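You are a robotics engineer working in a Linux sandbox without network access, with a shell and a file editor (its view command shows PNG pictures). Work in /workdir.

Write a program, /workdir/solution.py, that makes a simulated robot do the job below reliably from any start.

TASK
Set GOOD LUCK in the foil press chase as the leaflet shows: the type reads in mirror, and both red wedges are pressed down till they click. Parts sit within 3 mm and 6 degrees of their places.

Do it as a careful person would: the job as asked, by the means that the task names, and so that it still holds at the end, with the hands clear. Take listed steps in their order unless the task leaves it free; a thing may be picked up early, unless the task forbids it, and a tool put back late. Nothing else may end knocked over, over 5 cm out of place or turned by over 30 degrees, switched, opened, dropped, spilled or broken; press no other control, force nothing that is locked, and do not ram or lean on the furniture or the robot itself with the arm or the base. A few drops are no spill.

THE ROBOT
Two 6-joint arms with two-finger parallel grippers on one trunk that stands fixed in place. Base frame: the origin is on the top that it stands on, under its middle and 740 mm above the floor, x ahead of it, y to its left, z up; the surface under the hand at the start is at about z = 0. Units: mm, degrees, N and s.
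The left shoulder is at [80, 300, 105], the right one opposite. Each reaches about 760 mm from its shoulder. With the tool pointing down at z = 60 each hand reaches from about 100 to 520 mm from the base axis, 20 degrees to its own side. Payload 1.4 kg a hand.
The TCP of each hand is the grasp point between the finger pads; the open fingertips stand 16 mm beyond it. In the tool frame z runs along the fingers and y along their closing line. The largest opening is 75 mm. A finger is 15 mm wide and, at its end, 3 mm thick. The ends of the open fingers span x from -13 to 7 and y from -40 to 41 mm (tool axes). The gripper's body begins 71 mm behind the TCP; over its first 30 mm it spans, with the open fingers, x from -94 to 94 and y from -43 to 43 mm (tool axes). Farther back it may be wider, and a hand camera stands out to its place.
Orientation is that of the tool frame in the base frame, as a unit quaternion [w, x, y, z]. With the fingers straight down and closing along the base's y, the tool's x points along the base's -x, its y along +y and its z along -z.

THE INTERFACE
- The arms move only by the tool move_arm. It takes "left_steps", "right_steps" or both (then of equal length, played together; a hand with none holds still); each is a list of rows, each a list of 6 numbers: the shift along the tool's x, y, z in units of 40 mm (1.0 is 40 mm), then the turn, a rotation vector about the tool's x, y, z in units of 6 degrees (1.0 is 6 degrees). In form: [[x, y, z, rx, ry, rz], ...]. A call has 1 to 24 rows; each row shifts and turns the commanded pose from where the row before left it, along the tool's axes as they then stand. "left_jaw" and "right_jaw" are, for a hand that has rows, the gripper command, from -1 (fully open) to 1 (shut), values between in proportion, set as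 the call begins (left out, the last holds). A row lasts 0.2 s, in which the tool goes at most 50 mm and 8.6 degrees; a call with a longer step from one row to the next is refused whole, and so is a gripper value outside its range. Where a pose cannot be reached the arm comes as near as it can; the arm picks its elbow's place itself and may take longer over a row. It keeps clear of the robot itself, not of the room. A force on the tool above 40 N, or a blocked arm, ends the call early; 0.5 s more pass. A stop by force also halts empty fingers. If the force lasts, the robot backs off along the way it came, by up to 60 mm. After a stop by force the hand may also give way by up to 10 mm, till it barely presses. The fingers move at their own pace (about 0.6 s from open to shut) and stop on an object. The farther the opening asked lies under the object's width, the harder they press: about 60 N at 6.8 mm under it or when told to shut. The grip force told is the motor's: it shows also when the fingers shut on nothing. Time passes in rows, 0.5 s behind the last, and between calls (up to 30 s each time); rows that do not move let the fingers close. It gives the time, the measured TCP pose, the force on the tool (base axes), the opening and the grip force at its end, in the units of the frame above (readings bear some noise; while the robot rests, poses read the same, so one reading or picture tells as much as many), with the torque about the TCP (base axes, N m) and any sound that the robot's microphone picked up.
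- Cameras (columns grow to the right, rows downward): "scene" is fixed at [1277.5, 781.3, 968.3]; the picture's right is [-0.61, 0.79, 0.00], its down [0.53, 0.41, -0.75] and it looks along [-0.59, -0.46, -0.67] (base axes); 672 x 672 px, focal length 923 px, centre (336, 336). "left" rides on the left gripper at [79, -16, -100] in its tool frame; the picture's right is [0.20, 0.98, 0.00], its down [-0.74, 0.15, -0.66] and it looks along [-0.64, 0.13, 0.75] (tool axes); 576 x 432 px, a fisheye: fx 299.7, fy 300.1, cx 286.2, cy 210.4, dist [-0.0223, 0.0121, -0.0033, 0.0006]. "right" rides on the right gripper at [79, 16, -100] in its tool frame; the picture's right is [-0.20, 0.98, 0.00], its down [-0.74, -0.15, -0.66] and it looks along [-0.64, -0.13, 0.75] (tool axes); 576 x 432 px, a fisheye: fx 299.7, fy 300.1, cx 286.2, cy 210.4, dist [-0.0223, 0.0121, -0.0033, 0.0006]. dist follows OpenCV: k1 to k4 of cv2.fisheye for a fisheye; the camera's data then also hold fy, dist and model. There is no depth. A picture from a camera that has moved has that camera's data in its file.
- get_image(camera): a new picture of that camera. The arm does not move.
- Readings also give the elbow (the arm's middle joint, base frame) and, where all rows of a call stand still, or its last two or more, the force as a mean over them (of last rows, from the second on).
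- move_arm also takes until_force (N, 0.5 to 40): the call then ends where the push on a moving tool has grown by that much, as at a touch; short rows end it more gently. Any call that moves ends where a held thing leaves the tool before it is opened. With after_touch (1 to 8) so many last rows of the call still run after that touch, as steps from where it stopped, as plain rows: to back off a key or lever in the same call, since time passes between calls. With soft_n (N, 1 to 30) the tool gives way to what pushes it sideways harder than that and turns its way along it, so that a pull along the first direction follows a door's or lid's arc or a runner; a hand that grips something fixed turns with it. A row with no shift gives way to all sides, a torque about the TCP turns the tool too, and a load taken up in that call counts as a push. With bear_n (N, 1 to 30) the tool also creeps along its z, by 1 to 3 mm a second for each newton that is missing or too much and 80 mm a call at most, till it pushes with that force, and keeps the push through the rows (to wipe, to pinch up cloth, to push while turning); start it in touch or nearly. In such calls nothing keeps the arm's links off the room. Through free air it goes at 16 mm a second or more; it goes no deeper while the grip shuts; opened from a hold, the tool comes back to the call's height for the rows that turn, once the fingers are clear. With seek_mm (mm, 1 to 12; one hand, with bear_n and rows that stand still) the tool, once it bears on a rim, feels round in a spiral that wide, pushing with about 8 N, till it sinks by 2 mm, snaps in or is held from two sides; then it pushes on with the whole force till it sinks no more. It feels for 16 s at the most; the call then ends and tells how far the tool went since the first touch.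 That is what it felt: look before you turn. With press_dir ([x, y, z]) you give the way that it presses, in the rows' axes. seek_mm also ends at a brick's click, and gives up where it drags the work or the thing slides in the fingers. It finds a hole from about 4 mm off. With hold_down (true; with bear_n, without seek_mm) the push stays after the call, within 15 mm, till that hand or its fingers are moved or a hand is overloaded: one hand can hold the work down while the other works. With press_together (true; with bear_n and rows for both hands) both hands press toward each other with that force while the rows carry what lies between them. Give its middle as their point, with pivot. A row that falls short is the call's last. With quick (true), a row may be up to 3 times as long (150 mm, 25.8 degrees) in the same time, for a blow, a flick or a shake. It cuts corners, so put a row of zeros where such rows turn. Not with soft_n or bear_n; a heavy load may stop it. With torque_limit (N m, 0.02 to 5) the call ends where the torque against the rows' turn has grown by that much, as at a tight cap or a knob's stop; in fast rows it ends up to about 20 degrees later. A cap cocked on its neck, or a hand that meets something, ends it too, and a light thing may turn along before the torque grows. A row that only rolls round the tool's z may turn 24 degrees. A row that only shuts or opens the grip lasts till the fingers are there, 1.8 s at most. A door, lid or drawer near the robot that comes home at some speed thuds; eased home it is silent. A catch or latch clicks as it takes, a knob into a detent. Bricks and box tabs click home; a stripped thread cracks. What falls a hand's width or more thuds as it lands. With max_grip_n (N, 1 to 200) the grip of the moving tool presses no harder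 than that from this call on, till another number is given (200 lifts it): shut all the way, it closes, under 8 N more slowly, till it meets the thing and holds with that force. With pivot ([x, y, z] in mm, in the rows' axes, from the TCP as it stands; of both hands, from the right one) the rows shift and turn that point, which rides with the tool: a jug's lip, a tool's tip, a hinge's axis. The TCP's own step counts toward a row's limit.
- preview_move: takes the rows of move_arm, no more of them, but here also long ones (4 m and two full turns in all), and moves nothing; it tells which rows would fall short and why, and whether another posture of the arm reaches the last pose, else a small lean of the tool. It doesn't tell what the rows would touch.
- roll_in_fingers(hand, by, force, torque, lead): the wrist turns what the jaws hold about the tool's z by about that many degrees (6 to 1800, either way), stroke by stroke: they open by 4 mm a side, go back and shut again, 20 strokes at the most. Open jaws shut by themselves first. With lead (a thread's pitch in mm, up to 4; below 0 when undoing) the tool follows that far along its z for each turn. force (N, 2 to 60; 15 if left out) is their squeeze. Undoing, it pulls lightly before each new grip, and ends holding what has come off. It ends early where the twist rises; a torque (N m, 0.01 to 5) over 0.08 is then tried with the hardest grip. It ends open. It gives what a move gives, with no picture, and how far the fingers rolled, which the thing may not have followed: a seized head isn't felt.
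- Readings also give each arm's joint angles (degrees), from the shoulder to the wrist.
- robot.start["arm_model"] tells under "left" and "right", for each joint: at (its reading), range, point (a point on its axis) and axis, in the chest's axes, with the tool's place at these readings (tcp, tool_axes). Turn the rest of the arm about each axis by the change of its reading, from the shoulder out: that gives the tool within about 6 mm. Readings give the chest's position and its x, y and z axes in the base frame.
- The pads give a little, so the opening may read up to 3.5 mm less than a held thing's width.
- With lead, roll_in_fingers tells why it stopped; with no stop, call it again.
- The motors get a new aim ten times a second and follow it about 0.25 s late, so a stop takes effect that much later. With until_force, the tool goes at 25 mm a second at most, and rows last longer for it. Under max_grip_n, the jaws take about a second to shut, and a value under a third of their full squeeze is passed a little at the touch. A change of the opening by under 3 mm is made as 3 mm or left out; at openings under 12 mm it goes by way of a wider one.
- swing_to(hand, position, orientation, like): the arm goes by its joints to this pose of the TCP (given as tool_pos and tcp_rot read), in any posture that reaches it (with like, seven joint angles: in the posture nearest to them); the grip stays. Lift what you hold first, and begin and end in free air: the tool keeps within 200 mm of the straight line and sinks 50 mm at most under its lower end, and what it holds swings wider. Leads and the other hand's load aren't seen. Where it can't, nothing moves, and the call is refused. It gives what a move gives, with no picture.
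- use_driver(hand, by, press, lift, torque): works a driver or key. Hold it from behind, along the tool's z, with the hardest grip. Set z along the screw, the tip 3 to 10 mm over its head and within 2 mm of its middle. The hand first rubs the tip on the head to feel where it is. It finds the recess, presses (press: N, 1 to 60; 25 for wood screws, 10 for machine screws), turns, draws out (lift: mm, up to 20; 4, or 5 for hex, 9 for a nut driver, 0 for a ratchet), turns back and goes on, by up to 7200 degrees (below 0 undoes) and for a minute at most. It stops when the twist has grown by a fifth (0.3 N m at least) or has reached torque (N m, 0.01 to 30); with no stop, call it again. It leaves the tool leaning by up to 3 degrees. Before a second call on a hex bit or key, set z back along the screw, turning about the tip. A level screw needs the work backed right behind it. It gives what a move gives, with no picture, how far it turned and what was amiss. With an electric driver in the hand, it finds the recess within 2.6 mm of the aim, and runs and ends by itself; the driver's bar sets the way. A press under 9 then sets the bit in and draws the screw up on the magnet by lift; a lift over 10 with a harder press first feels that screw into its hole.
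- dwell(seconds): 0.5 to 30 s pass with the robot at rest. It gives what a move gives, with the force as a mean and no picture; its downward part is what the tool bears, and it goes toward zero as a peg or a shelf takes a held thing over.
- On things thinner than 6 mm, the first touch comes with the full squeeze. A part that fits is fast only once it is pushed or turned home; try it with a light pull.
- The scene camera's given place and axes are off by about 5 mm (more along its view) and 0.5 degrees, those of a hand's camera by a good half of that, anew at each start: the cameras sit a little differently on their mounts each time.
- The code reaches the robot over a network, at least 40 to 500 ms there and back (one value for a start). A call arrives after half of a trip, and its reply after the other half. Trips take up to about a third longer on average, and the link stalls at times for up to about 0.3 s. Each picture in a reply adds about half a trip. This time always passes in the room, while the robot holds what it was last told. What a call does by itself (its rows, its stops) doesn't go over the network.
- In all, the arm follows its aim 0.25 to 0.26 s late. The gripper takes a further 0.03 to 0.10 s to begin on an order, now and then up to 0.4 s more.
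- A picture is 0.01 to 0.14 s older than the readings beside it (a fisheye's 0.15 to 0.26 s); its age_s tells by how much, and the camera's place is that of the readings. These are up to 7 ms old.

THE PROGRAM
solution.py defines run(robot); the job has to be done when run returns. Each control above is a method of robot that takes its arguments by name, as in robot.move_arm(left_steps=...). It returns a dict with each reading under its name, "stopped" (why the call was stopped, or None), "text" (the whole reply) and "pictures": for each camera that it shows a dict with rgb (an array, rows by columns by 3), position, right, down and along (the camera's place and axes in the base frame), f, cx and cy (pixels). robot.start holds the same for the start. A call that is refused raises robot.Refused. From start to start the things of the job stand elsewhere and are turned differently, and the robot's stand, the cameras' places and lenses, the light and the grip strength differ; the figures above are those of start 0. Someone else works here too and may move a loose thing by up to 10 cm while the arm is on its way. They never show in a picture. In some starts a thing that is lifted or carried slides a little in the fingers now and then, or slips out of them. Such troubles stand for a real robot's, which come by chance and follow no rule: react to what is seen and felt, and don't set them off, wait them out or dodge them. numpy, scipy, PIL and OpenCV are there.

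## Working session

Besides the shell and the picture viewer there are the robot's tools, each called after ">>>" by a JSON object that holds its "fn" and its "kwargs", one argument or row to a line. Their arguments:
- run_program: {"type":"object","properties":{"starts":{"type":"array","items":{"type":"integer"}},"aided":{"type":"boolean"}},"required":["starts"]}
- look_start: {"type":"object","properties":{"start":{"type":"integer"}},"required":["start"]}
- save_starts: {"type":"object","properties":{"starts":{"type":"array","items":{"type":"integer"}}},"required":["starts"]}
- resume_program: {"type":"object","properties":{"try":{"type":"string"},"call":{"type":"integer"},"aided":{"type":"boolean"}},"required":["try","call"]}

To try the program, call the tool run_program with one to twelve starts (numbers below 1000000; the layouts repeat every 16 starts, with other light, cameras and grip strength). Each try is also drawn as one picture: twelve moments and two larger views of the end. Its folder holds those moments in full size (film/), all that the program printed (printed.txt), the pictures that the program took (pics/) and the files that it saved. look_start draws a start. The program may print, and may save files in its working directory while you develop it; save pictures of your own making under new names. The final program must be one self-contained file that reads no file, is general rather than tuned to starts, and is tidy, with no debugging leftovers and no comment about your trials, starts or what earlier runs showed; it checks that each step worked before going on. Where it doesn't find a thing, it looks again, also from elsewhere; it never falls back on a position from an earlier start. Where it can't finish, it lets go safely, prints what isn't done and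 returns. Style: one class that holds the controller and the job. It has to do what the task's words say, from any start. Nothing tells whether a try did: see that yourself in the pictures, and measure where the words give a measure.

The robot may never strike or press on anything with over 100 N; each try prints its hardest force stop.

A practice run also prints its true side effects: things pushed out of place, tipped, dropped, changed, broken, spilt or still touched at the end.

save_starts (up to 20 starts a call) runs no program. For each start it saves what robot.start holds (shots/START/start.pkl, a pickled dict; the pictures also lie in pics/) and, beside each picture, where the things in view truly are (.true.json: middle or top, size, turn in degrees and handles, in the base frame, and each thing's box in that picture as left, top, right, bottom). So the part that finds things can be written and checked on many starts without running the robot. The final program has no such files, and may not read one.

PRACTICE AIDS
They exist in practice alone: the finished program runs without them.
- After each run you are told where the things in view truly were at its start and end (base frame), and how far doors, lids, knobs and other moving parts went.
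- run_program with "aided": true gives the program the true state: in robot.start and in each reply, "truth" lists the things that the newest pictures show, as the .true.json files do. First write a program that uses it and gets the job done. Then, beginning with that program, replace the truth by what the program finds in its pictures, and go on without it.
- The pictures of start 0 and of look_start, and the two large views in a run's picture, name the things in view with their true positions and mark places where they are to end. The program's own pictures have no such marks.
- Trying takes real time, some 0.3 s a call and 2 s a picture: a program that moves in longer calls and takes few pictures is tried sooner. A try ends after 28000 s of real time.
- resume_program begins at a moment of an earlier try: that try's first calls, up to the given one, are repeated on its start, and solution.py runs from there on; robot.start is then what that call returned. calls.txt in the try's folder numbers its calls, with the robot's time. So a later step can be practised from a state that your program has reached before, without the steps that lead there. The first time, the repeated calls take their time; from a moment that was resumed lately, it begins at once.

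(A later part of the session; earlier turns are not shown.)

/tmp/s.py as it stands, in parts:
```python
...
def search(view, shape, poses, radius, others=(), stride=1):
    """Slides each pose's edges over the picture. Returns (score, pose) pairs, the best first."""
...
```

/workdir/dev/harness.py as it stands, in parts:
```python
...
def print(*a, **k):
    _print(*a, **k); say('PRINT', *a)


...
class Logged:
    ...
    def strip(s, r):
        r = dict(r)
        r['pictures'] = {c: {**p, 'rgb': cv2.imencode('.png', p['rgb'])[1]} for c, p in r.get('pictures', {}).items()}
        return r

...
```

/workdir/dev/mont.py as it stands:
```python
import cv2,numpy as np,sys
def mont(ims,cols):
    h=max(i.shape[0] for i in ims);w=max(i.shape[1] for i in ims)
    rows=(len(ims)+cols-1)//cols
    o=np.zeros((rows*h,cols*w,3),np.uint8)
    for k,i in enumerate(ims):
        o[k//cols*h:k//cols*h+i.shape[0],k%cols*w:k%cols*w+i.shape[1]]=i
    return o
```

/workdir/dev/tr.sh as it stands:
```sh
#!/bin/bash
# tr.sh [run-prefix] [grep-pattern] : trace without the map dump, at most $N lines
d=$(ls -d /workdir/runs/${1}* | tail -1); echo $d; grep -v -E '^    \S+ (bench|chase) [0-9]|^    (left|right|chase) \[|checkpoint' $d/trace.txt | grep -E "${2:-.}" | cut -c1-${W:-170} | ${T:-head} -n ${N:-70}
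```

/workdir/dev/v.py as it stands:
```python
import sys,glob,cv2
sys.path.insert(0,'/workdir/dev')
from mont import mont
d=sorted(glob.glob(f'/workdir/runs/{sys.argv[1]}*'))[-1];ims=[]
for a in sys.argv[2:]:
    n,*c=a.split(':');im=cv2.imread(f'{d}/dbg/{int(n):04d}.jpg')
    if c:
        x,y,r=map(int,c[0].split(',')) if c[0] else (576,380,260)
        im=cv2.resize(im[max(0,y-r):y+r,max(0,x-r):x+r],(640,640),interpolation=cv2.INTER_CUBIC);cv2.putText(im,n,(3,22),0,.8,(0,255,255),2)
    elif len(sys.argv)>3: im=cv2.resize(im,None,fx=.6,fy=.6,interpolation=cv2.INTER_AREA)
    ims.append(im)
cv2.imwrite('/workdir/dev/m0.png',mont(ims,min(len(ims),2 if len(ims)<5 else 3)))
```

```bash
cd /workdir && N=130 W=150 dev/tr.sh 018_start31 'spacer|SEATED|!!' 
```

```text
/workdir/runs/018_start31
  [8] look right [327.7 -31.7  89.6]h180 C - T D C NEW [('wedge', 1, 442, -15), ('wedge', 1, 315, 145), ('block', 0, 394, -87), ('L', 0, 438, 100), ('
  [16] look right [ 361.3 -299.3   90.4]h135 - - spacer NEW [('U', 0, 490, -217), ('spacer', 0, 281, -356)]  0.4s
  [23] look left [279.6 298.1  90.3]h-135 - - O NEW [('spacer', 0, 464, 215)]  0.4s
  [32] look right [ 280.3 -298.6   90.4]h135 - - T spacer U spacer   0.4s
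  [52] look right [ 250.7 -408.5   90.6]h-120 - - spacer NEW [('block', 0, 301, -646)]  0.3s
[81] SEATED bar [-1.7  0.3 -1.4 -1.   0.7  0.2]
[81] 155s > set_part spacer [52.3 22.   6. ]h0
[81] < survey <spacer> <spacer> <spacer> cpu 0.0
[81] 155s > plan <spacer> [52.3 22.   6. ]h0 0
[81] 155s > plan <spacer> [52.3 22.   6. ]h0 0
[81] 155s > plan <spacer> [52.3 22.   6. ]h0 0
[81] 155s > pick <spacer> <right lean 5 seats True n 1 skew 0 goal [308. -55.]>
  [84] look right [ 348.6 -276.5   64.6]h-179 - L T D wedge spacer spacer O   0.5s
  [86] look right [ 350.6 -276.2   28.9]h-180 - - spacer   0.1s
[89] 172s > insert <spacer> [52.3 22.   6. ]h0 [308.3 -54.6   6. ]h90
    held spacer True [ 1.2 -0.6  8.2 -0.  41.5  0. ] WIDE
  [91] look right [308.8 -56.3  70.9]h-90 C L C wedge spacer^ bar* O   0.4s
[91] 176s > enter <spacer> [52.3 22.   6. ]h0 0
    [92] stage spacer at [-4.2 -3.9 15.8 -6.9 -0.4  0. ] F [-0.7 -0.1 -0.1] open 24.2
    held spacer False [-0.  0. -0.  0.  0.  0.] 
    [94] stage spacer at [-4.4 -3.4 15.4 -6.9 -0.2  0.2] F [ 0.6  0.8 -0.2] open 24.2
    [95] stage spacer at [-4.6 -3.7  7.  -6.9 -0.1  0.1] F [ 0.7  0.1 -0.1] open 24.2
    [96] stage spacer at [-3.6  5.2  4.7 -6.9 -0.3  0.1] F [ 0.1  0.2 -0.5] open 24.2
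    [97] stage spacer at [-3.9  1.2  3.2 -0.2  0.2  0.1] F [-0.2  0.4 -0.2] open 24.2
    [98] stage spacer at [-4.6  1.4  3.1  0.2  0.6  0.1] F [-0.3  1.1  1.2] open 24.2
    [99] stage spacer at [7.3 0.7 2.9 0.4 0.6 0.4] F [-2.2  1.8  1.1] open 24.2
    [100] stage spacer at [1.2 1.9 2.5 0.8 1.  0.2] F [2.  0.6 4.1] open 24.2
[104] < set_part <spacer> cpu 4.2
[104] SEATED spacer [1.2 1.9 2.5 0.8 1.  0.2]
[104] 200s > set_part spacer [ 52.3 -22.    6. ]h0
[104] < survey <spacer> <spacer> cpu 0.0
[104] 200s > plan <spacer> [ 52.3 -22.    6. ]h0 0
[104] 200s > plan <spacer> [ 52.3 -22.    6. ]h0 0
[105] 200s > pick <spacer> <right lean 5 seats True n 1 skew 0 goal [264. -55.]>
  [109] look right [ 279.2 -357.    65.5]h-145 C - T D  GONE ['spacer'] 0.3s
[109] < survey <spacer> cpu 0.0
[109] 208s > plan <spacer> [ 52.3 -22.    6. ]h0 0
[111] 212s > pick <spacer> <left lean 25 seats False n 2 skew 0 goal [180.   0.]>
  [114] look left [458.1 213.   63.6]h-171 - L L O G spacer   0.3s
  [116] look left [459.1 207.7  28.7]h-178 - - spacer   0.1s
  [153] look right [ 359.3 -302.6   90.6]h135 - - U NEW [('spacer', 0, 203, -378)]  0.2s
[153] < survey <spacer> cpu 2.9
[153] 280s > plan <spacer> [ 52.3 -22.    6. ]h0 0
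[154] 280s > pick <spacer> <right lean -5 seats True n 1 skew 0 goal [264. -54.]>
  [158] look right [ 205.7 -376.9   65.8]h-144 C - spacer   0.2s
  [160] look right [ 203.1 -379.3   28.5]h-144 C - spacer   0.1s
[163] 296s > insert <spacer> [ 52.3 -22.    6. ]h0 [264.4 -54.3   6. ]h90
    held spacer True [ 2.2  0.2 12.7  0.1  8.6 -0. ] WIDE
  [166] look right [267.3 -54.5  70.6]h-90 C L C wedge spacer* K O spacer^   0.4s
[166] 300s > enter <spacer> [ 52.3 -22.    6. ]h0 0
    [167] stage spacer at [-2.6  3.8 14.2  6.8 -0.2 -0.2] F [ 0.5  0.3 -0.9] open 24.2
    held spacer True [-0.   0.1  0.   0.   0.2 -0. ] 
  [168] look right [263.8 -52.   58.8]h-90 C - spacer^   0.1s
    [169] stage spacer at [-2.   3.3 13.9  6.8 -0.5 -0.3] F [0.9 0.3 0. ] open 24.2
    [170] stage spacer at [-3.2  3.9  8.   7.  -0.2 -0.3] F [0.8 0.2 0.7] open 24.2
    [171] stage spacer at [-3.1 -6.3  3.6  6.6 -0.5 -0.2] F [-0.5  1.  -0.7] open 24.2
    [172] stage spacer at [-4.7 -0.9  2.8  0.4 -0.1 -0.2] F [ 0.8 -0.7 -0.4] open 24.2
    [173] stage spacer at [-4.   0.3  1.8  0.4 -0.1 -0.2] F [-0.2 -0.2  0.7] open 24.2
    [174] stage spacer at [10.9  0.8 -1.   0.  -0.5 -0.3] F [-1.4  0.2 -0.4] open 24.2
    [175] stage spacer at [ 4.7  0.7 -2.5 -0.  -0.3 -0.1] F [ 1.8 -0.9  0.4] open 24.2
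  [179] look right [266.3 -58.8  77.3]h-90 C L C wedge spacer* K O   0.6s
[179] < set_part <spacer> cpu 13.4
[179] SEATED spacer [ 4.7  0.7 -2.5 -0.  -0.3 -0.1]
[203] SEATED G [-1.1 -0.4  0.3 -0.1  0.5 -0.2]
  [226] look left [306.3  -7.4  69.2]h90 C L C wedge O* bar* G* spacer*   0.8s
[226] SEATED O [-1.1 -0.5 -0.1  0.   0.3  0.7]
  [237] look right [310.4   9.3  66.3]h-90 C L C wedge wedge L O* spacer* K bar* G* O^ spacer*   0.5s
  [250] look right [308.5   9.8  68.8]h-90 C L C wedge wedge L O* spacer* K bar* G* O* spacer*   0.5s
[250] SEATED O [-1.5 -0.4 -0.1 -0.1  0.6  1.4]
  [265] look right [308.8  29.6  69.3]h-90 C L D^ C wedge wedge L O* spacer* K bar* G* O*   0.6s
  [278] look right [305.7  30.5  69.3]h-90 C L D* C wedge wedge L O* spacer* K bar* G* O*   0.6s
[278] SEATED D [-2.8 -0.7  1.2 -0.2  0.4  0.7]
[290] !! the L slipped out of the fingers
  [294] look left [159.1 -66.5  90.8]h-165 C - T D* O* spacer* K G* O* spacer* NEW [('L', 0, 178, 2)]  0.6s
  [301] look right [175.1   0.8  66.2]h-148 C - T spacer* K spacer* NEW [('U', 0, 179, 2)] GONE ['L'] 0.7s
  [305] look right [208.6 -40.2 128.5]h-164 C - T D* C E wedge O* spacer* K G* O* spacer* NEW [('block', 0, 420, -16), ('L', 0, 178, 1)] GONE ['U'] 1.
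  [310] look right [176.8   0.2  67.8]h-150 C - T spacer* K spacer* NEW [('U', 0, 179, 2)] GONE ['L'] 0.5s
  [314] look right [207.9 -37.8 131.2]h-164 C - T D* C E wedge O* spacer* K G* O* spacer* NEW [('L', 0, 177, 1)] GONE ['block', 'U'] 1.0s
  [319] look right [178.6  -0.1  66.6]h-149 C - T spacer* K spacer* NEW [('U', 0, 179, 2)] GONE ['L'] 0.6s
  [323] look right [211.1 -38.4 129.5]h-164 C - T D* C E wedge O* spacer* K G* O* spacer* NEW [('L', 0, 178, 1)] GONE ['U'] 1.1s
  [328] look right [179.6   0.7  64.8]h-149 C - T spacer* K spacer* NEW [('U', 0, 179, 2)] GONE ['L'] 0.6s
  [332] look right [209.9 -38.5 127.6]h-164 C - T D* C E wedge O* spacer* K G* O* spacer* NEW [('L', 0, 178, 1)] GONE ['U'] 1.2s
  [337] look right [177.1  -0.   65.5]h-150 C - T spacer* K spacer* NEW [('U', 0, 179, 2)] GONE ['L'] 0.6s
  [341] look right [207.5 -38.5 129.8]h-164 C - T D* C E wedge O* spacer* K G* O* spacer* NEW [('L', 0, 178, 1)] GONE ['U'] 1.2s
  [346] look right [178.5   0.5  65.5]h-149 C - T spacer* K spacer* NEW [('U', 0, 179, 2)] GONE ['L'] 0.5s
  [350] look right [209.  -36.6 130.4]h-164 C - T D* C E wedge O* spacer* K G* O* spacer* NEW [('wedge', 1, 440, -14), ('L', 0, 178, 1)] GONE ['wedge'
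  [355] look right [177.9   1.6  67.8]h-149 C - T spacer* K spacer* NEW [('U', 0, 179, 2)] GONE ['L'] 0.6s
  [359] look right [209.3 -37.9 130.5]h-164 C - T D* C E wedge O* spacer* K G* O* spacer* NEW [('wedge', 1, 440, -13), ('L', 0, 178, 1)] GONE ['wedge'
  [364] look right [177.5  -1.3  65.1]h-150 C - T spacer* K spacer* NEW [('U', 0, 179, 2)] GONE ['L'] 0.6s
  [368] look right [206.9 -38.6 128.8]h-164 C - T D* C E wedge O* spacer* K G* O* spacer* NEW [('L', 0, 178, 1)] GONE ['U'] 1.1s
  [373] look right [177.8   0.9  67.1]h-149 C - T spacer* K spacer* NEW [('U', 0, 179, 2)] GONE ['L'] 0.6s
  [377] look right [207.  -38.7 127.6]h-164 C - T D* C E wedge O* spacer* K G* O* spacer* NEW [('block', 0, 419, -14), ('L', 0, 177, 1)] GONE ['U'] 1.
  [382] look right [178.6   1.3  65.4]h-149 C - T spacer* K spacer* NEW [('U', 0, 179, 2)] GONE ['L'] 0.5s
  [386] look right [208.3 -37.5 127.4]h-164 C - T D* C E wedge O* spacer* K G* O* spacer* NEW [('block', 0, 420, -13), ('L', 0, 177, 1)] GONE ['U'] 1.
  [391] look right [177.9  -0.1  63.8]h-149 C - T spacer* K spacer* NEW [('T', 0, 172, -2)] GONE ['L'] 0.6s
  [395] look right [207.9 -36.8  88.6]h-119 C L D* C K G* O* spacer* NEW [('L', 0, 177, 1)] GONE ['T'] 0.7s
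  [400] look right [178.1   1.5  65.1]h-148 C - T spacer* K spacer* NEW [('U', 0, 179, 2)] GONE ['L'] 0.6s
  [404] look right [207.9 -38.1  88.5]h-119 C L D* C K G* O* spacer* NEW [('L', 0, 177, 1)] GONE ['U'] 1.1s
  [409] look right [177.8   1.1  64.4]h-148 C - T spacer* K spacer* NEW [('U', 0, 179, 2)] GONE ['L'] 0.6s
```

```bash
cd /workdir && python dev/v.py 018_start31 84: 86: 91: 93: 166: 168: && ls runs/018_start31
```

```text
calls.txt
ck
dbg
film
film.png
log.pkl
pics
printed.txt
solution.py
trace.txt
```

View /workdir/dev/m0.png

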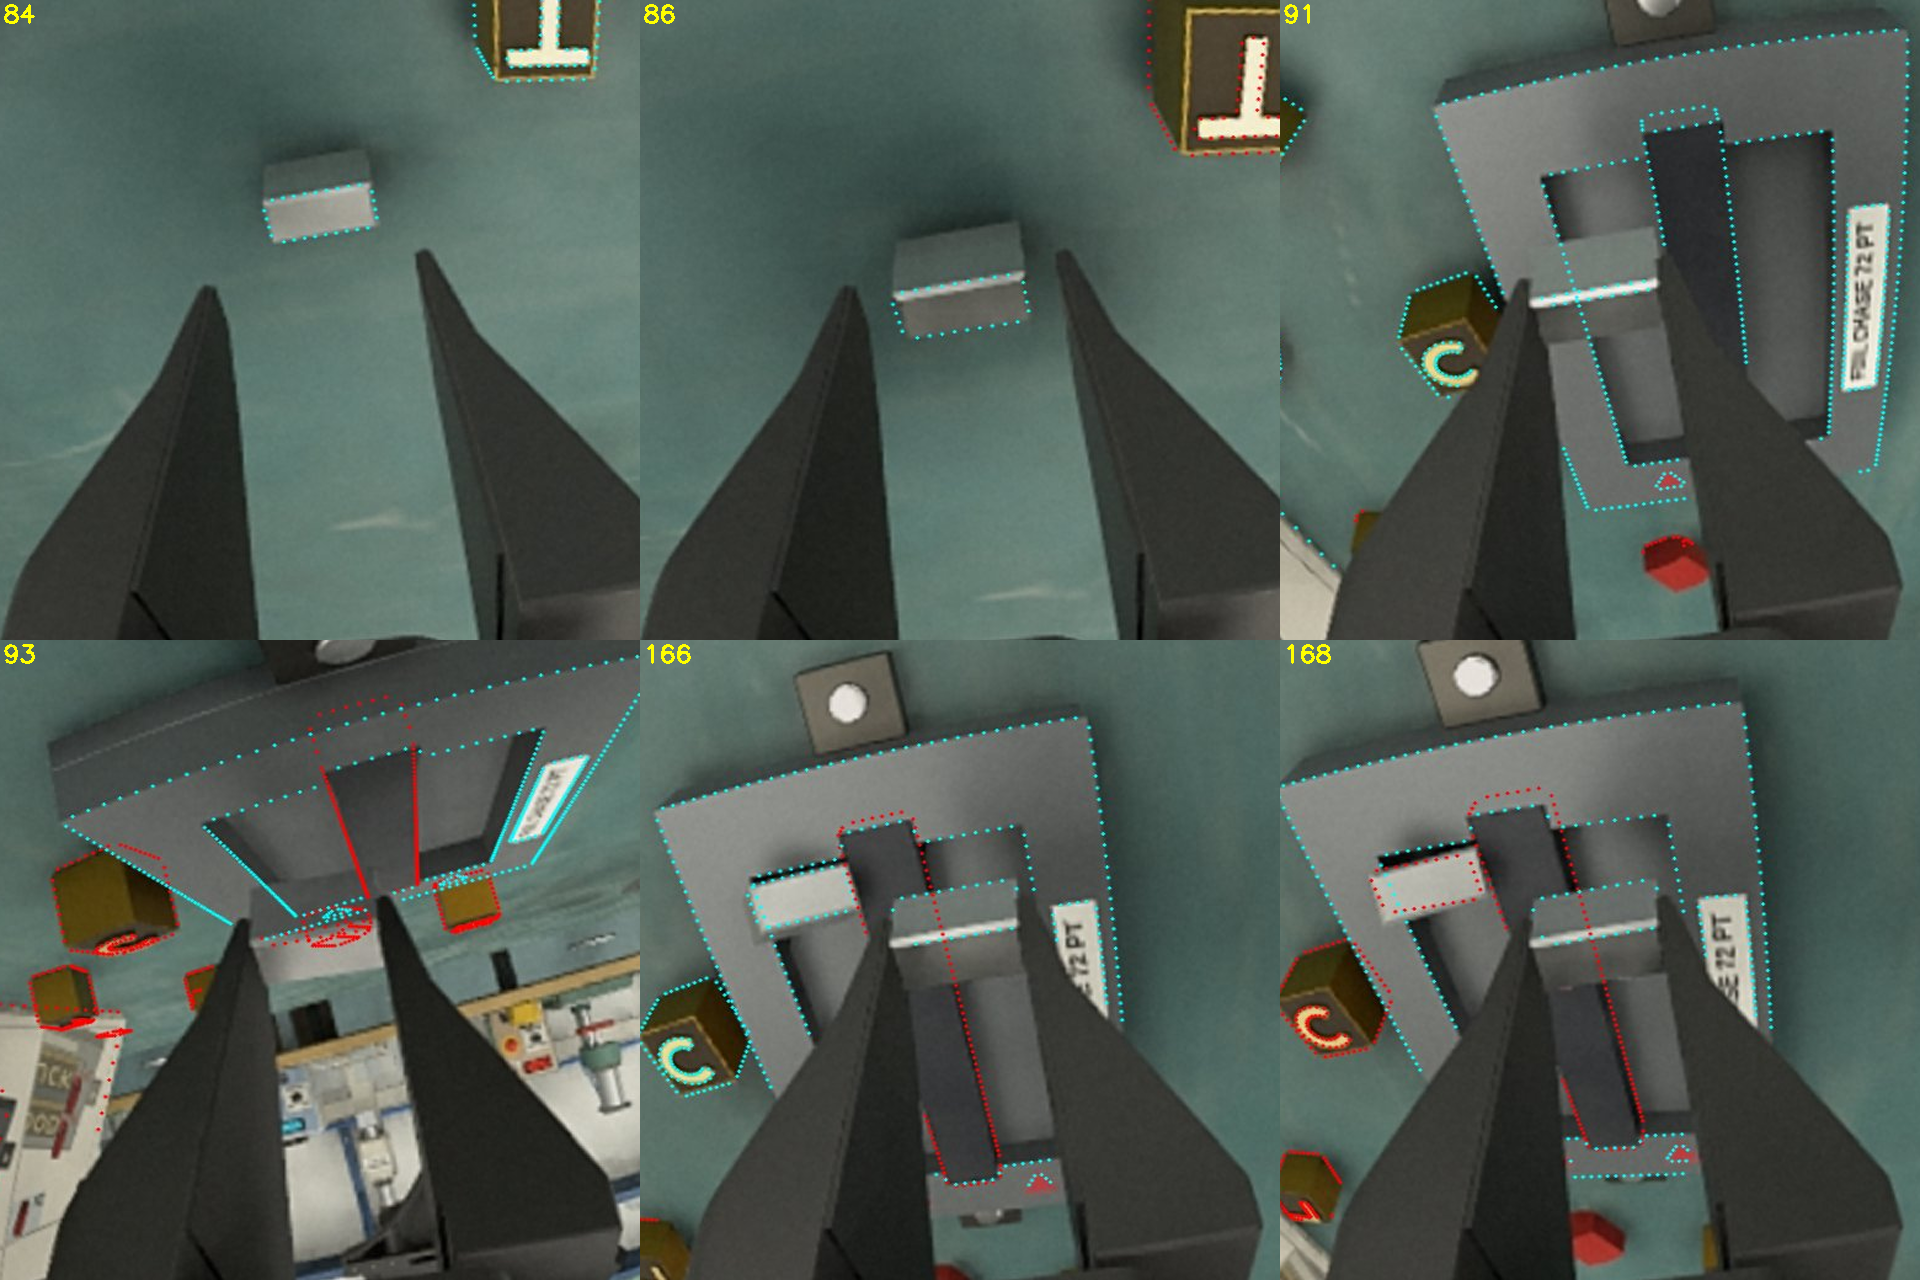

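```bash
cd /workdir && python dev/v.py 018_start31 294: 301: 305: 114: 116: 179: && N=40 W=150 dev/tr.sh 018_start31 '^\[2[789].\]|^  \[2[789].\]'; N=100 W=140 dev/tr.sh 018_start18 'spacer|SEATED|!|PRINT' 
```

```text
/workdir/runs/018_start31
[274] < enter True cpu 0.2
  [278] look right [305.7  30.5  69.3]h-90 C L D* C wedge wedge L O* spacer* K bar* G* O*   0.6s
[278] < insert True cpu 1.5
[278] < set_part <D> cpu 3.6
[278] SEATED D [-2.8 -0.7  1.2 -0.2  0.4  0.7]
[278] 508s > set_part L [ 36.6 -22.    6. ]h0
[278] 508s > survey fn [286.41  -1.88  16.  ] 90 8
[278] < survey <L> cpu 0.0
[278] 508s > plan <L> [ 36.6 -22.    6. ]h0 0
[278] < plan <left lean 15 seats False n 2 skew 0 goal [180.   0.]> cpu 1.4
[280] 514s > pick <L> <left lean 15 seats False n 2 skew 0 goal [180.   0.]>
  [283] look left [432.4 101.5  60.8]h174 - L wedge L   0.4s
  [285] look left [432.3 101.6  23.9]h174 - - L   0.1s
[288] < pick True cpu 0.6
[288] 528s > set_down <L> [180.   0.   0.]h-150
  [290] STOPPED stopped in row 14 (left hand): the held thing left the tool; the commanded pose is now the measured one
[290] !! the L slipped out of the fingers
[290] ! set_down raised the L slipped out of the fingers
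[290] 532s > recover
[290] 532s > survey fn [178.35   0.85  46.37] 90 8
  [294] look left [159.1 -66.5  90.8]h-165 C - T D* O* spacer* K G* O* spacer* NEW [('L', 0, 178, 2)]  0.6s
[294] < survey <L> cpu 0.7
[294] 536s > plan <L> [ 36.6 -22.    6. ]h0 0
[294] < plan <right lean -0 seats True n 1 skew 0 goal [264. -38.]> cpu 1.8
[297] 543s > pick <L> <right lean -0 seats True n 1 skew 0 goal [264. -38.]>
/workdir/runs/018_start18
  [11] look left [161.4 -66.3  88.8]h-165 - - T NEW [('block', 0, 186, -307), ('O', 0, 144, 84), ('spacer', 0, 137, -277), ('bar', 0, 149, 2
  [17] look right [ 271.  -244.6  132. ]h148 - L wedge T spacer NEW [('wedge', 1, 404, -288), ('D', 0, 190, -320)] GONE ['block'] 1.1s
  [22] look right [ 172.5 -109.6   87.8]h150 C - wedge U C spacer NEW [('spacer', 0, 149, -17)]  1.0s
  [36] look left [284.8  -1.8  57.9]h91 C L wedge C bar^ spacer   0.6s
  [49] look left [283.9  -2.7  60.2]h90 C L wedge C bar* spacer   0.4s
[49] SEATED bar [ 1.  -0.1 -0.7 -0.9 -0.2  0.1]
[49] 93s > set_part spacer [52.3 22.   6. ]h0
[49] < survey <spacer> <spacer> cpu 0.0
[49] 93s > plan <spacer> [52.3 22.   6. ]h0 0
[49] 93s > plan <spacer> [52.3 22.   6. ]h0 0
[51] 100s > pick <spacer> <right lean 5 seats True n 1 skew 0 goal [305. -52.]>
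  [55] look right [146.5 -16.4  64.8]h150 C - O E O spacer   0.6s
  [57] look right [146.5 -15.8  27.4]h150 C - spacer   0.1s
[59] 114s > insert <spacer> [52.3 22.   6. ]h0 [305.1 -52.4   6. ]h-90
    held spacer True [ 1.  -0.8  6.4  0.  41.4 -0. ] WIDE
  [62] look right [302.9 -53.3  71.5]h-90 C L wedge C O bar* spacer^   0.6s
[62] 120s > enter <spacer> [52.3 22.   6. ]h0 0
    [63] stage spacer at [-4.2 -3.3 14.9 -7.  -0.5 -0.2] F [0.5 0.2 0.4] open 24.2
    held spacer False [-0.  0. -0.  0.  0.  0.] 
    [65] stage spacer at [-3.4 -3.9 12.7 -7.1 -0.3 -0.2] F [ 0.  -2.4 -1.6] open 24.2
    [66] stage spacer at [-4.3 -3.   6.8 -7.  -0.3 -0.2] F [ 0.6 -0.6  0.1] open 24.2
    [67] stage spacer at [-4.   4.2  4.6 -7.2 -0.  -0.1] F [ 0.2 -1.3 -0.7] open 24.2
    [68] stage spacer at [-4.8  1.7  3.   0.1  0.1  0. ] F [-0.6  1.2  0.7] open 24.2
    [69] stage spacer at [-5.3  1.5  2.9  0.1  0.2  0.1] F [-0.4  1.9  1.9] open 24.2
    [70] stage spacer at [7.5 1.1 1.5 0.4 0.3 0.1] F [-1.2  1.3 -0.5] open 24.2
    [71] stage spacer at [ 3.5  0.2 -1.5  0.2  0.3  0.1] F [0.7 0.3 0.5] open 24.2
[75] < set_part <spacer> cpu 4.0
[75] SEATED spacer [ 3.5  0.2 -1.5  0.2  0.3  0.1]
[75] 144s > set_part spacer [ 52.3 -22.    6. ]h0
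[75] < survey <spacer> cpu 0.0
[75] 144s > plan <spacer> [ 52.3 -22.    6. ]h0 0
[75] 144s > plan <spacer> [ 52.3 -22.    6. ]h0 15
[75] 144s > plan <spacer> [ 52.3 -22.    6. ]h0 -15
[75] 144s > plan <spacer> [ 52.3 -22.    6. ]h0 30
[75] 144s > plan <spacer> [ 52.3 -22.    6. ]h0 -30
[75] 144s > plan <spacer> [ 52.3 -22.    6. ]h0 42
[75] 144s > plan <spacer> [ 52.3 -22.    6. ]h0 -42
[75] 144s > drag <spacer>
  [80] look right [ 147.8 -276.    72.7]h148 - - T spacer D   0.4s
  [87] look right [ 176.1 -215.    62.8]h149 - - U NEW [('spacer', 1, 145, -264)] GONE ['spacer'] 0.8s
[87] < survey <spacer> cpu 0.0
[87] 171s > plan <spacer> [ 52.3 -22.    6. ]h0 0
[87] 171s > plan <spacer> [ 52.3 -22.    6. ]h0 15
[87] 171s > plan <spacer> [ 52.3 -22.    6. ]h0 -15
[87] 171s > plan <spacer> [ 52.3 -22.    6. ]h0 30
[87] 171s > plan <spacer> [ 52.3 -22.    6. ]h0 -30
[87] 171s > plan <spacer> [ 52.3 -22.    6. ]h0 42
[87] 171s > plan <spacer> [ 52.3 -22.    6. ]h0 -42
[87] 171s > drag <spacer>
  [91] look right [ 150.1 -260.7   66.8]h156 - - U D spacer   0.2s
  [98] look right [ 167.4 -209.6   64.5]h156 - - wedge U spacer   0.3s
[98] < survey <spacer> cpu 0.0
[98] 194s > plan <spacer> [ 52.3 -22.    6. ]h0 0
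[98] 194s > plan <spacer> [ 52.3 -22.    6. ]h0 15
[98] 194s > plan <spacer> [ 52.3 -22.    6. ]h0 -15
[98] 194s > plan <spacer> [ 52.3 -22.    6. ]h0 30
[98] 194s > plan <spacer> [ 52.3 -22.    6. ]h0 -30
[98] 194s > plan <spacer> [ 52.3 -22.    6. ]h0 42
[98] 194s > plan <spacer> [ 52.3 -22.    6. ]h0 -42
[98] 194s > drag <spacer>
  [102] look right [ 158.7 -216.    68. ]h175 C - U bar* D spacer   0.5s
  [109] look right [ 174.2 -176.1   65. ]h176 C - bar* D spacer   0.3s
[109] < survey <spacer> cpu 0.0
[109] 219s > plan <spacer> [ 52.3 -22.    6. ]h0 0
[109] 219s > plan <spacer> [ 52.3 -22.    6. ]h0 15
[109] 219s > plan <spacer> [ 52.3 -22.    6. ]h0 -15
[109] 219s > plan <spacer> [ 52.3 -22.    6. ]h0 30
[109] 219s > plan <spacer> [ 52.3 -22.    6. ]h0 -30
[109] 219s > plan <spacer> [ 52.3 -22.    6. ]h0 42
[109] 219s > plan <spacer> [ 52.3 -22.    6. ]h0 -42
[109] 219s > drag <spacer>
  [113] look right [ 174.3 -177.1   68.6]h-89 - L wedge T U spacer   0.3s
  [120] look right [ 182.6 -109.7   56.2]h-89 C - wedge U NEW [('spacer', 1, 176, -166)] GONE ['spacer'] 0.6s
[120] < survey <spacer> cpu 0.0
[120] 247s > plan <spacer> [ 52.3 -22.    6. ]h0 0
[120] 247s > plan <spacer> [ 52.3 -22.    6. ]h0 15
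[120] 247s > plan <spacer> [ 52.3 -22.    6. ]h0 -15
[120] 247s > plan <spacer> [ 52.3 -22.    6. ]h0 30
[120] 247s > plan <spacer> [ 52.3 -22.    6. ]h0 -30
[120] 247s > plan <spacer> [ 52.3 -22.    6. ]h0 42
[120] 247s > plan <spacer> [ 52.3 -22.    6. ]h0 -42
[120] 247s > drag <spacer>
  [124] look right [ 174.9 -164.9   67.6]h-130 - - T U O wedge D spacer   0.4s
  [131] look right [ 177.9 -118.7   64.9]h-131 - - T U O O wedge spacer   0.4s
[131] < survey <spacer> cpu 0.0
[131] 274s > plan <spacer> [ 52.3 -22.    6. ]h0 0
[131] 274s > plan <spacer> [ 52.3 -22.    6. ]h0 15
[131] 274s > plan <spacer> [ 52.3 -22.    6. ]h0 -15
[131] 274s > plan <spacer> [ 52.3 -22.    6. ]h0 30
[131] 274s > plan <spacer> [ 52.3 -22.    6. ]h0 -30
[131] 274s > plan <spacer> [ 52.3 -22.    6. ]h0 42
[131] 274s > plan <spacer> [ 52.3 -22.    6. ]h0 -42
[131] 274s > drag <spacer>
  [135] look right [ 178.3 -122.3   67.3]h-124 C - T U wedge spacer   0.4s
  [142] look right [197.8 -54.2  54.4]h-125 C - T U O spacer   0.7s
[142] < survey <spacer> cpu 0.0
[142] 298s > plan <spacer> [ 52.3 -22.    6. ]h0 0
[142] 298s > plan <spacer> [ 52.3 -22.    6. ]h0 15
[142] 298s > plan <spacer> [ 52.3 -22.    6. ]h0 -15
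[142] 298s > plan <spacer> [ 52.3 -22.    6. ]h0 30
```

View /workdir/dev/m0.png

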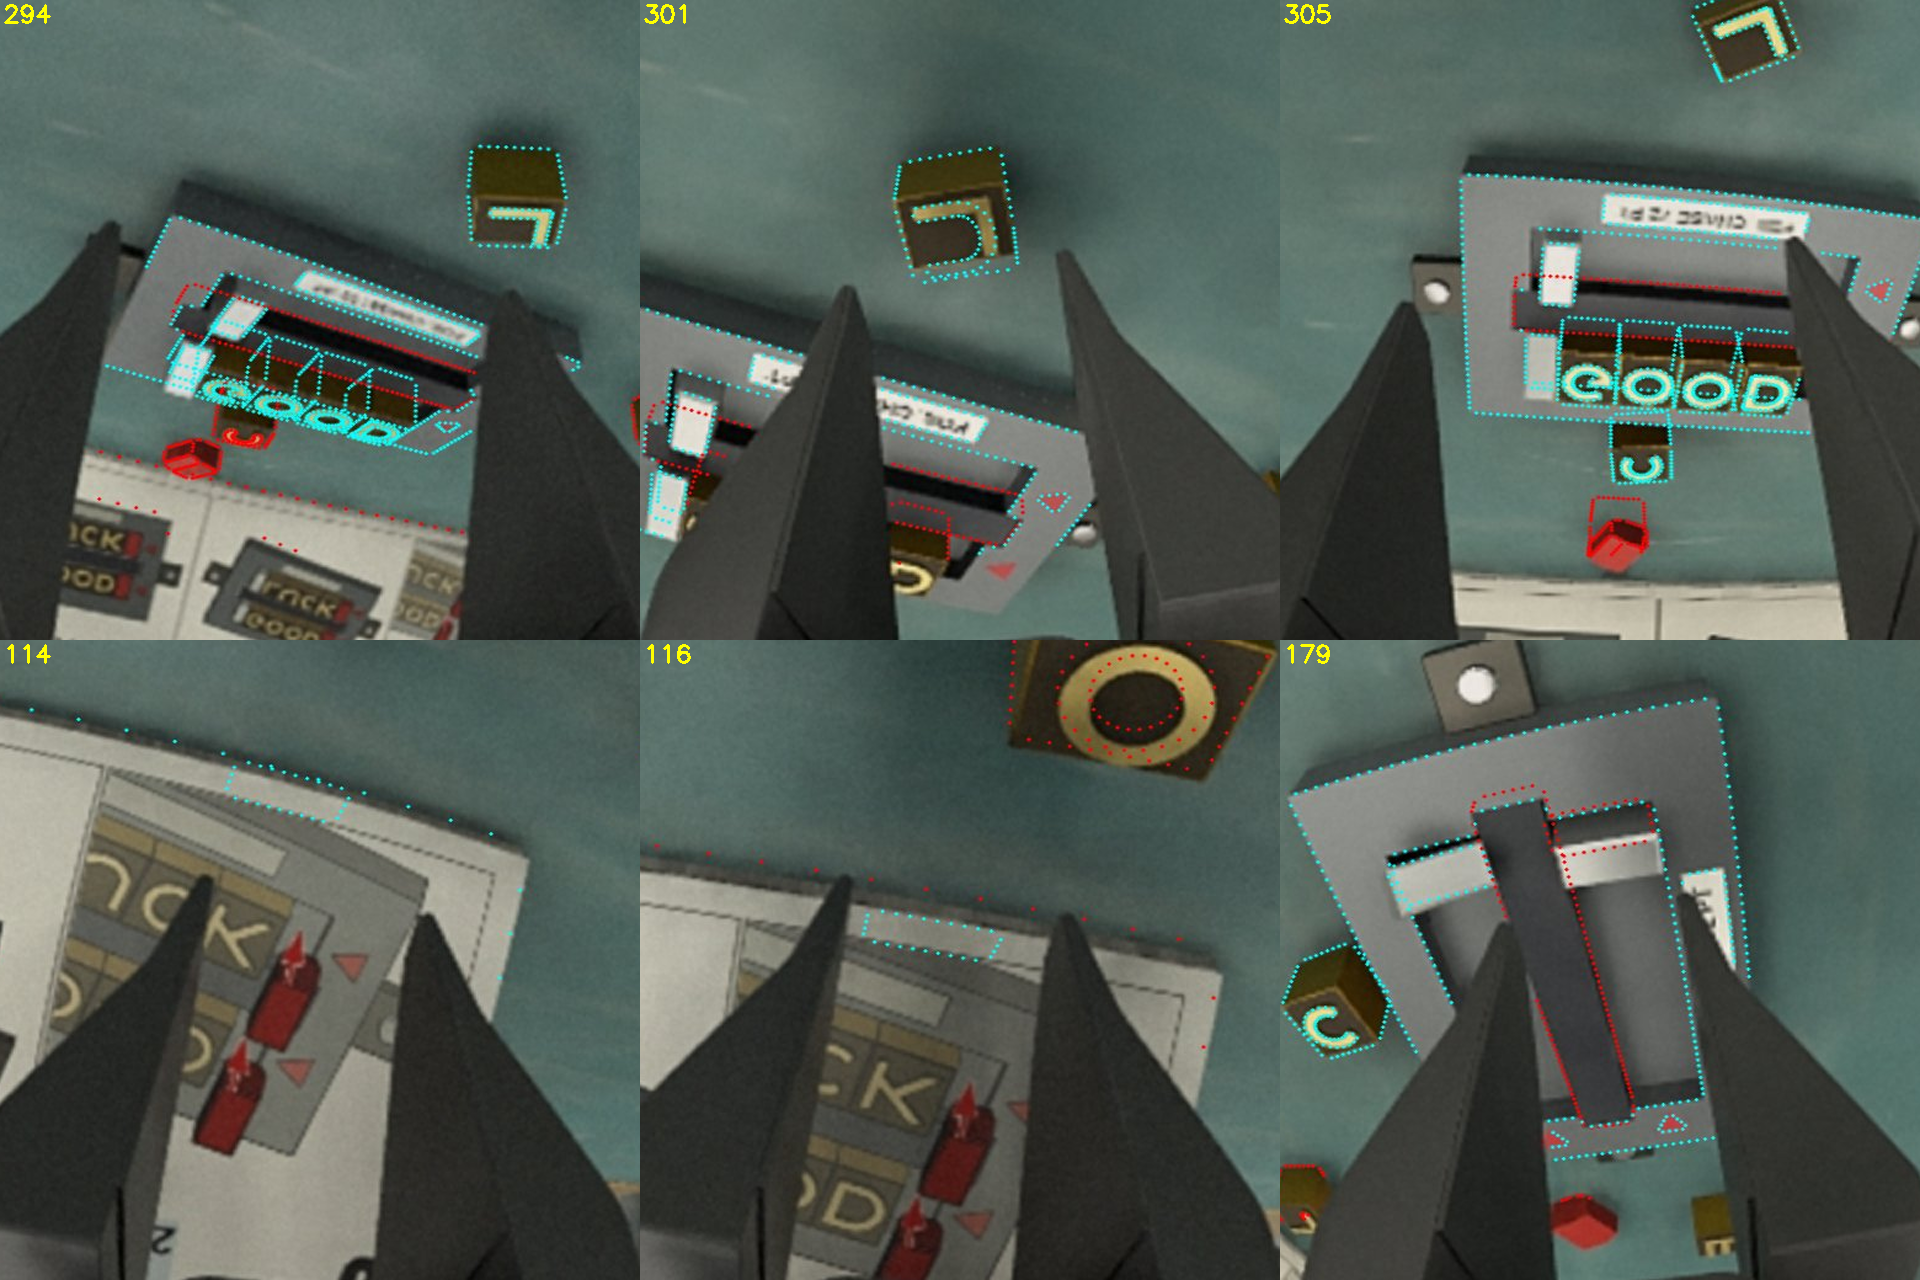

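```bash
cd /workdir && grep -h '^    held' runs/01[0-8]*/trace.txt | awk '{k=$2" "$3; c[k]++} END{for(k in c) print k, c[k]}' | sort; grep -H '^    held' runs/01[0-8]*/trace.txt | grep -v spacer | python -c "
import sys,re
import numpy as np
for l in sys.stdin:
    v=np.array(re.search(r'\[(.*)\]',l)[1].split(),float)
    if abs(v[[0,2]]).max()>1.5 or abs(v[4])>3: print(l.strip()[5:110])
" | head -30; N=70 W=140 dev/tr.sh 018_start20 'held|SEATED|!|PRINT|> pick|> enter|< enter|STOP|NEW.*spacer'
```

```text
C True 3
D True 7
G True 13
K True 4
L True 42
O True 20
U True 3
bar False 1
bar True 8
spacer False 5
spacer True 11
wedge False 2
wedge True 7
011_start12/trace.txt:    held bar True [ 1.8 -0.1 -0.7 -0.  -1.9 -0.7]
011_start12/trace.txt:    held G True [ 0.2  0.   0.1  0.1 -3.5 -0.1]
011_start12/trace.txt:    held G True [ 0.4  0.1 -0.3  0.  -3.8 -0.1]
012_start12/trace.txt:    held O True [ 0.2 -0.1 -2.1  0.1 -1.3 -0. ]
012_start12/trace.txt:    held O True [ 0.1 -0.1 -2.   0.  -1.3 -0. ]
012_start12/trace.txt:    held O True [ 0.4  0.  -2.3 -0.1 -0.4  0. ]
013_start12/trace.txt:    held O True [ 0.4 -0.1 -2.3  0.3 -1.1 -0.1]
013_start12/trace.txt:    held O True [ 0.4 -0.1 -2.2  0.3 -1.  -0.1]
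013_start12/trace.txt:    held O True [ 0.4 -0.1 -2.1  0.3 -0.6 -0.1]
013_start12/trace.txt:    held L True [-1.6 -0.2 -0.3  0.   0.1  0.1]
013_start12/trace.txt:    held U True [ 1.   0.2 -2.8  0.3  1.8 -0.2]
016_start12/trace.txt:    held K True [-1.6 -0.3  0.1  0.2 -1.9 -0.3]
016_start12/trace.txt:    held wedge True [-1.9 -0.1  0.  -0.1  4.9  0.1]
016_start12/trace.txt:    held wedge True [-1.1  0.4  0.2  0.1  3.8 -0.1]
016_start12/trace.txt:    held wedge True [-1.5 -0.2 -0.  -0.1  4.2  0.1]
016_start12/trace.txt:    held wedge True [-1.7 -0.1  0.3 -0.  -0.2  0. ]
016_start12/trace.txt:    held wedge True [-2.3 -0.1  1.1 -0.1 -0.9  0.1]
016_start12/trace.txt:    held wedge False [-2.3 -0.1  1.1 -0.1 -0.9  0.1]
018_start20/trace.txt:    held bar True [-0.8  0.3  1.9 -0.1 -0.7  0.8]
/workdir/runs/018_start20
  [6] look left [250.5 -28.   87.4]h165 C -  NEW [('wedge', 1, 378, -256), ('T', 0, 309, -222), ('E', 0, 249, 159), ('block', 0, 198, 175), 
  [23] look right [ 279.9 -299.3   90.2]h135 - - T wedge O NEW [('spacer', 0, 329, -350)]  0.5s
[23] 40s > pick <bar> <left lean 5 seats True n 1 skew 0 goal [283.   0.]>
    held bar True [-0.8  0.3  1.9 -0.1 -0.7  0.8] 
[34] 59s > enter <bar> [0. 0. 6.]h0 0
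    held bar True [ 0.4  0.2  1.1 -0.1 -0.9  0.8] 
[43] < enter True cpu 0.2
[47] SEATED bar [ 0.9  0.  -1.4 -0.5 -0.2  0.1]
[47] 79s > pick <spacer> <right lean 5 seats True n 1 skew 0 goal [305. -52.]>
    held spacer True [ 0.5 -0.7  7.6  0.1 40.7 -0.1] WIDE
[58] 102s > enter <spacer> [52.3 22.   6. ]h0 0
    held spacer False [-0.  0. -0.  0.  0.  0.] 
[67] < enter True cpu 0.2
[71] SEATED spacer [ 2.5 -0.3 -0.5  0.2  0.6  0.3]
[72] 123s > pick <spacer> <right lean 5 seats True n 1 skew 0 goal [262. -52.]>
    held spacer True [ 1.5 -0.6  6.7 -0.  41.5  0. ] WIDE
[83] 143s > enter <spacer> [ 52.3 -22.    6. ]h0 0
    held spacer False [ 0.  0. -0.  0.  0.  0.] 
[92] < enter True cpu 0.2
[96] SEATED spacer [ 4.1 -1.2 -1.5 -0.1  0.2  0.1]
[100] 171s > pick <G> <left lean -0 seats False n 2 skew 0 goal [180. -25.]>
    held G True [-0.   0.1  0.3 -0.1 -0.7  0.1] 
[119] 201s > pick <G> <right lean -0 seats True n 1 skew 0 goal [306. -35.]>
    held G True [ 0.4 -0.1  0.3  0.1 -0.8 -0.1] 
[130] 216s > enter <G> [35.4 22.   6. ]h0 0
    held G True [ 0.5 -0.1  0.   0.3 -1.1 -0.2] 
[137] < enter False cpu 0.2
    held G True [ 0.4 -0.1  0.3  0.2 -0.8 -0.1] 
[139] 230s > enter <G> [35.4 22.   6. ]h0 1
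    held G True [ 0.6 -0.  -0.1  0.3 -0.8 -0.2] 
[146] < enter False cpu 0.2
    held G True [ 0.3 -0.1  0.4  0.3 -0.7 -0.1] 
[148] 243s > enter <G> [35.4 22.   6. ]h0 2
    held G True [ 0.9 -0.  -0.3  0.1  0.4 -0.1] 
[157] < enter True cpu 0.2
[161] SEATED G [-0.7 -0.6  1.1  0.4  1.1  1.2]
[162] 264s > pick <O> <right lean -0 seats True n 1 skew 0 goal [306. -13.]>
    held O True [-0.4 -0.2  0.5  0.1 -0.8  0. ] 
[174] 280s > enter <O> [13.3 22.   6. ]h0 0
    held O True [-0.1 -0.2  0.2  0.2 -0.6 -0.1] 
[183] < enter True cpu 0.2
[187] SEATED O [-1.3 -0.3  0.3  0.3  0.7  1.5]
[187] 300s > pick <O> <right lean -0 seats True n 1 skew 0 goal [306.  10.]>
    held O True [-0.1 -0.2 -0.1  0.1 -1.2 -0. ] 
[197] 314s > enter <O> [-9.3 22.   6. ]h0 0
    held O True [ 0.  -0.2 -0.2  0.2 -1.1 -0.2] 
[206] < enter True cpu 0.2
[210] SEATED O [-1.5 -0.6  0.1  0.2  0.9  1.8]
[211] 334s > pick <D> <right lean 25 seats True n 1 skew 0 goal [306.  31.]>
    held D True [-0.9 -0.2 -0.4  0.   0.1  0.2] 
[223] 353s > enter <D> [-30.9  22.    6. ]h0 0
    held D True [-0.8 -0.2 -0.5  0.   0.1  0.1] 
[232] < enter True cpu 0.2
[236] SEATED D [-2.1 -0.6  0.1  0.1  0.5  0.8]
[238] 378s > pick <L> <left lean -0 seats False n 2 skew 0 goal [180.   0.]>
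    held L True [-1.   0.3  1.   0.  -0.2 -0. ] 
[256] 405s > pick <L> <right lean -0 seats True n 1 skew 0 goal [262. -36.]>
    held L True [ 1.  -0.1 -0.9  0.4 -1.4 -0. ] 
[268] 421s > enter <L> [ 36.6 -22.    6. ]h0 0
    held L True [ 0.9 -0.1 -0.9  0.4 -1.6 -0.1] 
[275] < enter False cpu 0.2
    held L True [ 1.  -0.1 -1.   0.4 -1.4 -0. ] 
[277] 434s > enter <L> [ 36.6 -22.    6. ]h0 1
    held L True [ 1.  -0.1 -0.9  0.3 -1.5 -0. ] 
[284] < enter False cpu 0.2
    held L True [ 0.9 -0.1 -0.8  0.4 -1.2 -0. ] 
[286] 449s > enter <L> [ 36.6 -22.    6. ]h0 2
    held L True [ 1.  -0.  -0.9  0.3 -1.4 -0. ] 
[293] < enter False cpu 0.2
    held L True [ 0.7 -0.1 -0.7  0.3 -1.3 -0. ] 
```

```bash
cd /workdir && N=45 W=170 dev/tr.sh 018_start16 'look|drag|!|PRINT|STOP|short|Error|line' ; cat runs/018_start16/printed.txt | tail -20 | cut -c1-200
```

```text
/workdir/runs/018_start16
  [6] look left [430.1 201.7 128.3]h163 C L  NEW [('G', 0, 503, 43), ('D', 0, 447, 78), ('E', 0, 612, 201), ('L', 0, 492, 346)]  1.5s
  [8] look left [250.9 191.5 130.7]h150 C - D NEW [('block', 0, 181, 189), ('wedge', 1, 352, 264), ('block', 0, 113, 72), ('spacer', 0, 222, 56), ('spacer', 0, 300, 208)]
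  [10] look left [251.5 190.  130.7]h105 C - wedge spacer NEW [('wedge', 1, 177, 188), ('O', 0, 340, -7), ('U', 0, 107, 77)] GONE ['block', 'block'] 1.1s
  [12] look left [504.5 181.2 130.3]h165 C L G E L NEW [('K', 0, 654, 8), ('C', 0, 552, 95), ('O', 0, 705, 167)]  1.0s
  [14] look left [349.7 376.1  88.8]h105 - - wedge NEW [('T', 0, 232, 139)]  0.3s
  [16] look left [458.3  73.3  90.2]h105 C L G D O K C   0.6s
  [18] look left [649.2 141.  141.4]h165 - - K O NEW [('bar', 0, 798, 249)]  0.6s
[18] 36s > drag <bar>
  [20] look left [717.7 279.3  55.5]h-92 - - bar   0.2s
  [30] look left [659.6 265.6  44. ]h-91 - - E bar   0.6s
[30] 58s > drag <bar>
  [32] look left [713.2 281.4  57.9]h-92 - - bar   0.2s
  [42] look left [665.5 265.2  44.7]h-90 - - E bar   0.4s
[42] 80s > drag <bar>
  [44] look left [710.3 284.9  65.4]h-91 - - bar   0.2s
[44] 84s > drag <bar>
  [46] look left [709.4 281.8  52.1]h-92 - - bar   0.1s
  [56] look left [654.9 260.3  43.7]h-91 - - E bar   0.4s
[56] 104s > drag <bar>
  [58] look left [695.7 277.6  63.3]h-92 - - bar   0.2s
  [68] look left [657.4 263.2  46.4]h-91 - - E NEW [('bar', 0, 793, 242)] GONE ['bar'] 1.0s
[68] 126s > drag <bar>
  [70] look left [712.5 271.1  61. ]h-92 - - bar   0.2s
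  [80] look left [656.8 258.2  46. ]h-92 - - E bar   0.4s
[80] 146s > drag <bar>
  [82] look left [707.9 277.1  63.9]h-92 - - bar   0.2s
  [92] look left [658.5 259.5  44.3]h-91 - - E bar   0.5s
[92] 168s > drag <bar>
  [94] look left [710.8 276.9  64.1]h-92 - - bar   0.1s
  [104] look left [661.2 260.1  43.3]h-91 - - E bar   0.4s
[104] 188s > drag <bar>
  [106] look left [707.2 276.   63.2]h-92 - - bar   0.2s
[107] ! drag raised out of reach
[107] 194s > drag <bar>
[107] ! drag raised no free way
[107] 194s > drag <bar>
[107] ! drag raised no free way
[107] 194s > drag <bar>
[107] ! drag raised no free way
[107] 194s > drag <bar>
[107] ! drag raised no free way
[107] ! set_part raised out of reach, no free way
PRINT Stopped at the bar: out of reach, no free way. Not done: bar, spacer, spacer, G, O, O, D, L, U, C, K, wedge, wedge
  File "solution.py", line 1897, in run
  File "solution.py", line 1888, in experiment
Stopped at the bar: out of reach, no free way. Not done: bar, spacer, spacer, G, O, O, D, L, U, C, K, wedge, wedge
numpy/linalg/_linalg.py:2431: RuntimeWarning: invalid value encountered in det
  r = _umath_linalg.det(a, signature=signature)
rm/_rotation.pyx", line 1159, in scipy.spatial.transform._rotation.Rotation.from_matrix
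    u, s, vh = gufunc(a, signature=signature)
               ~~~~~~^^^^^^^^^^^^^^^^^^^^^^^^
    raise LinAlgError("SVD did not converge")
numpy.linalg.LinAlgError: SVD did not converge
```

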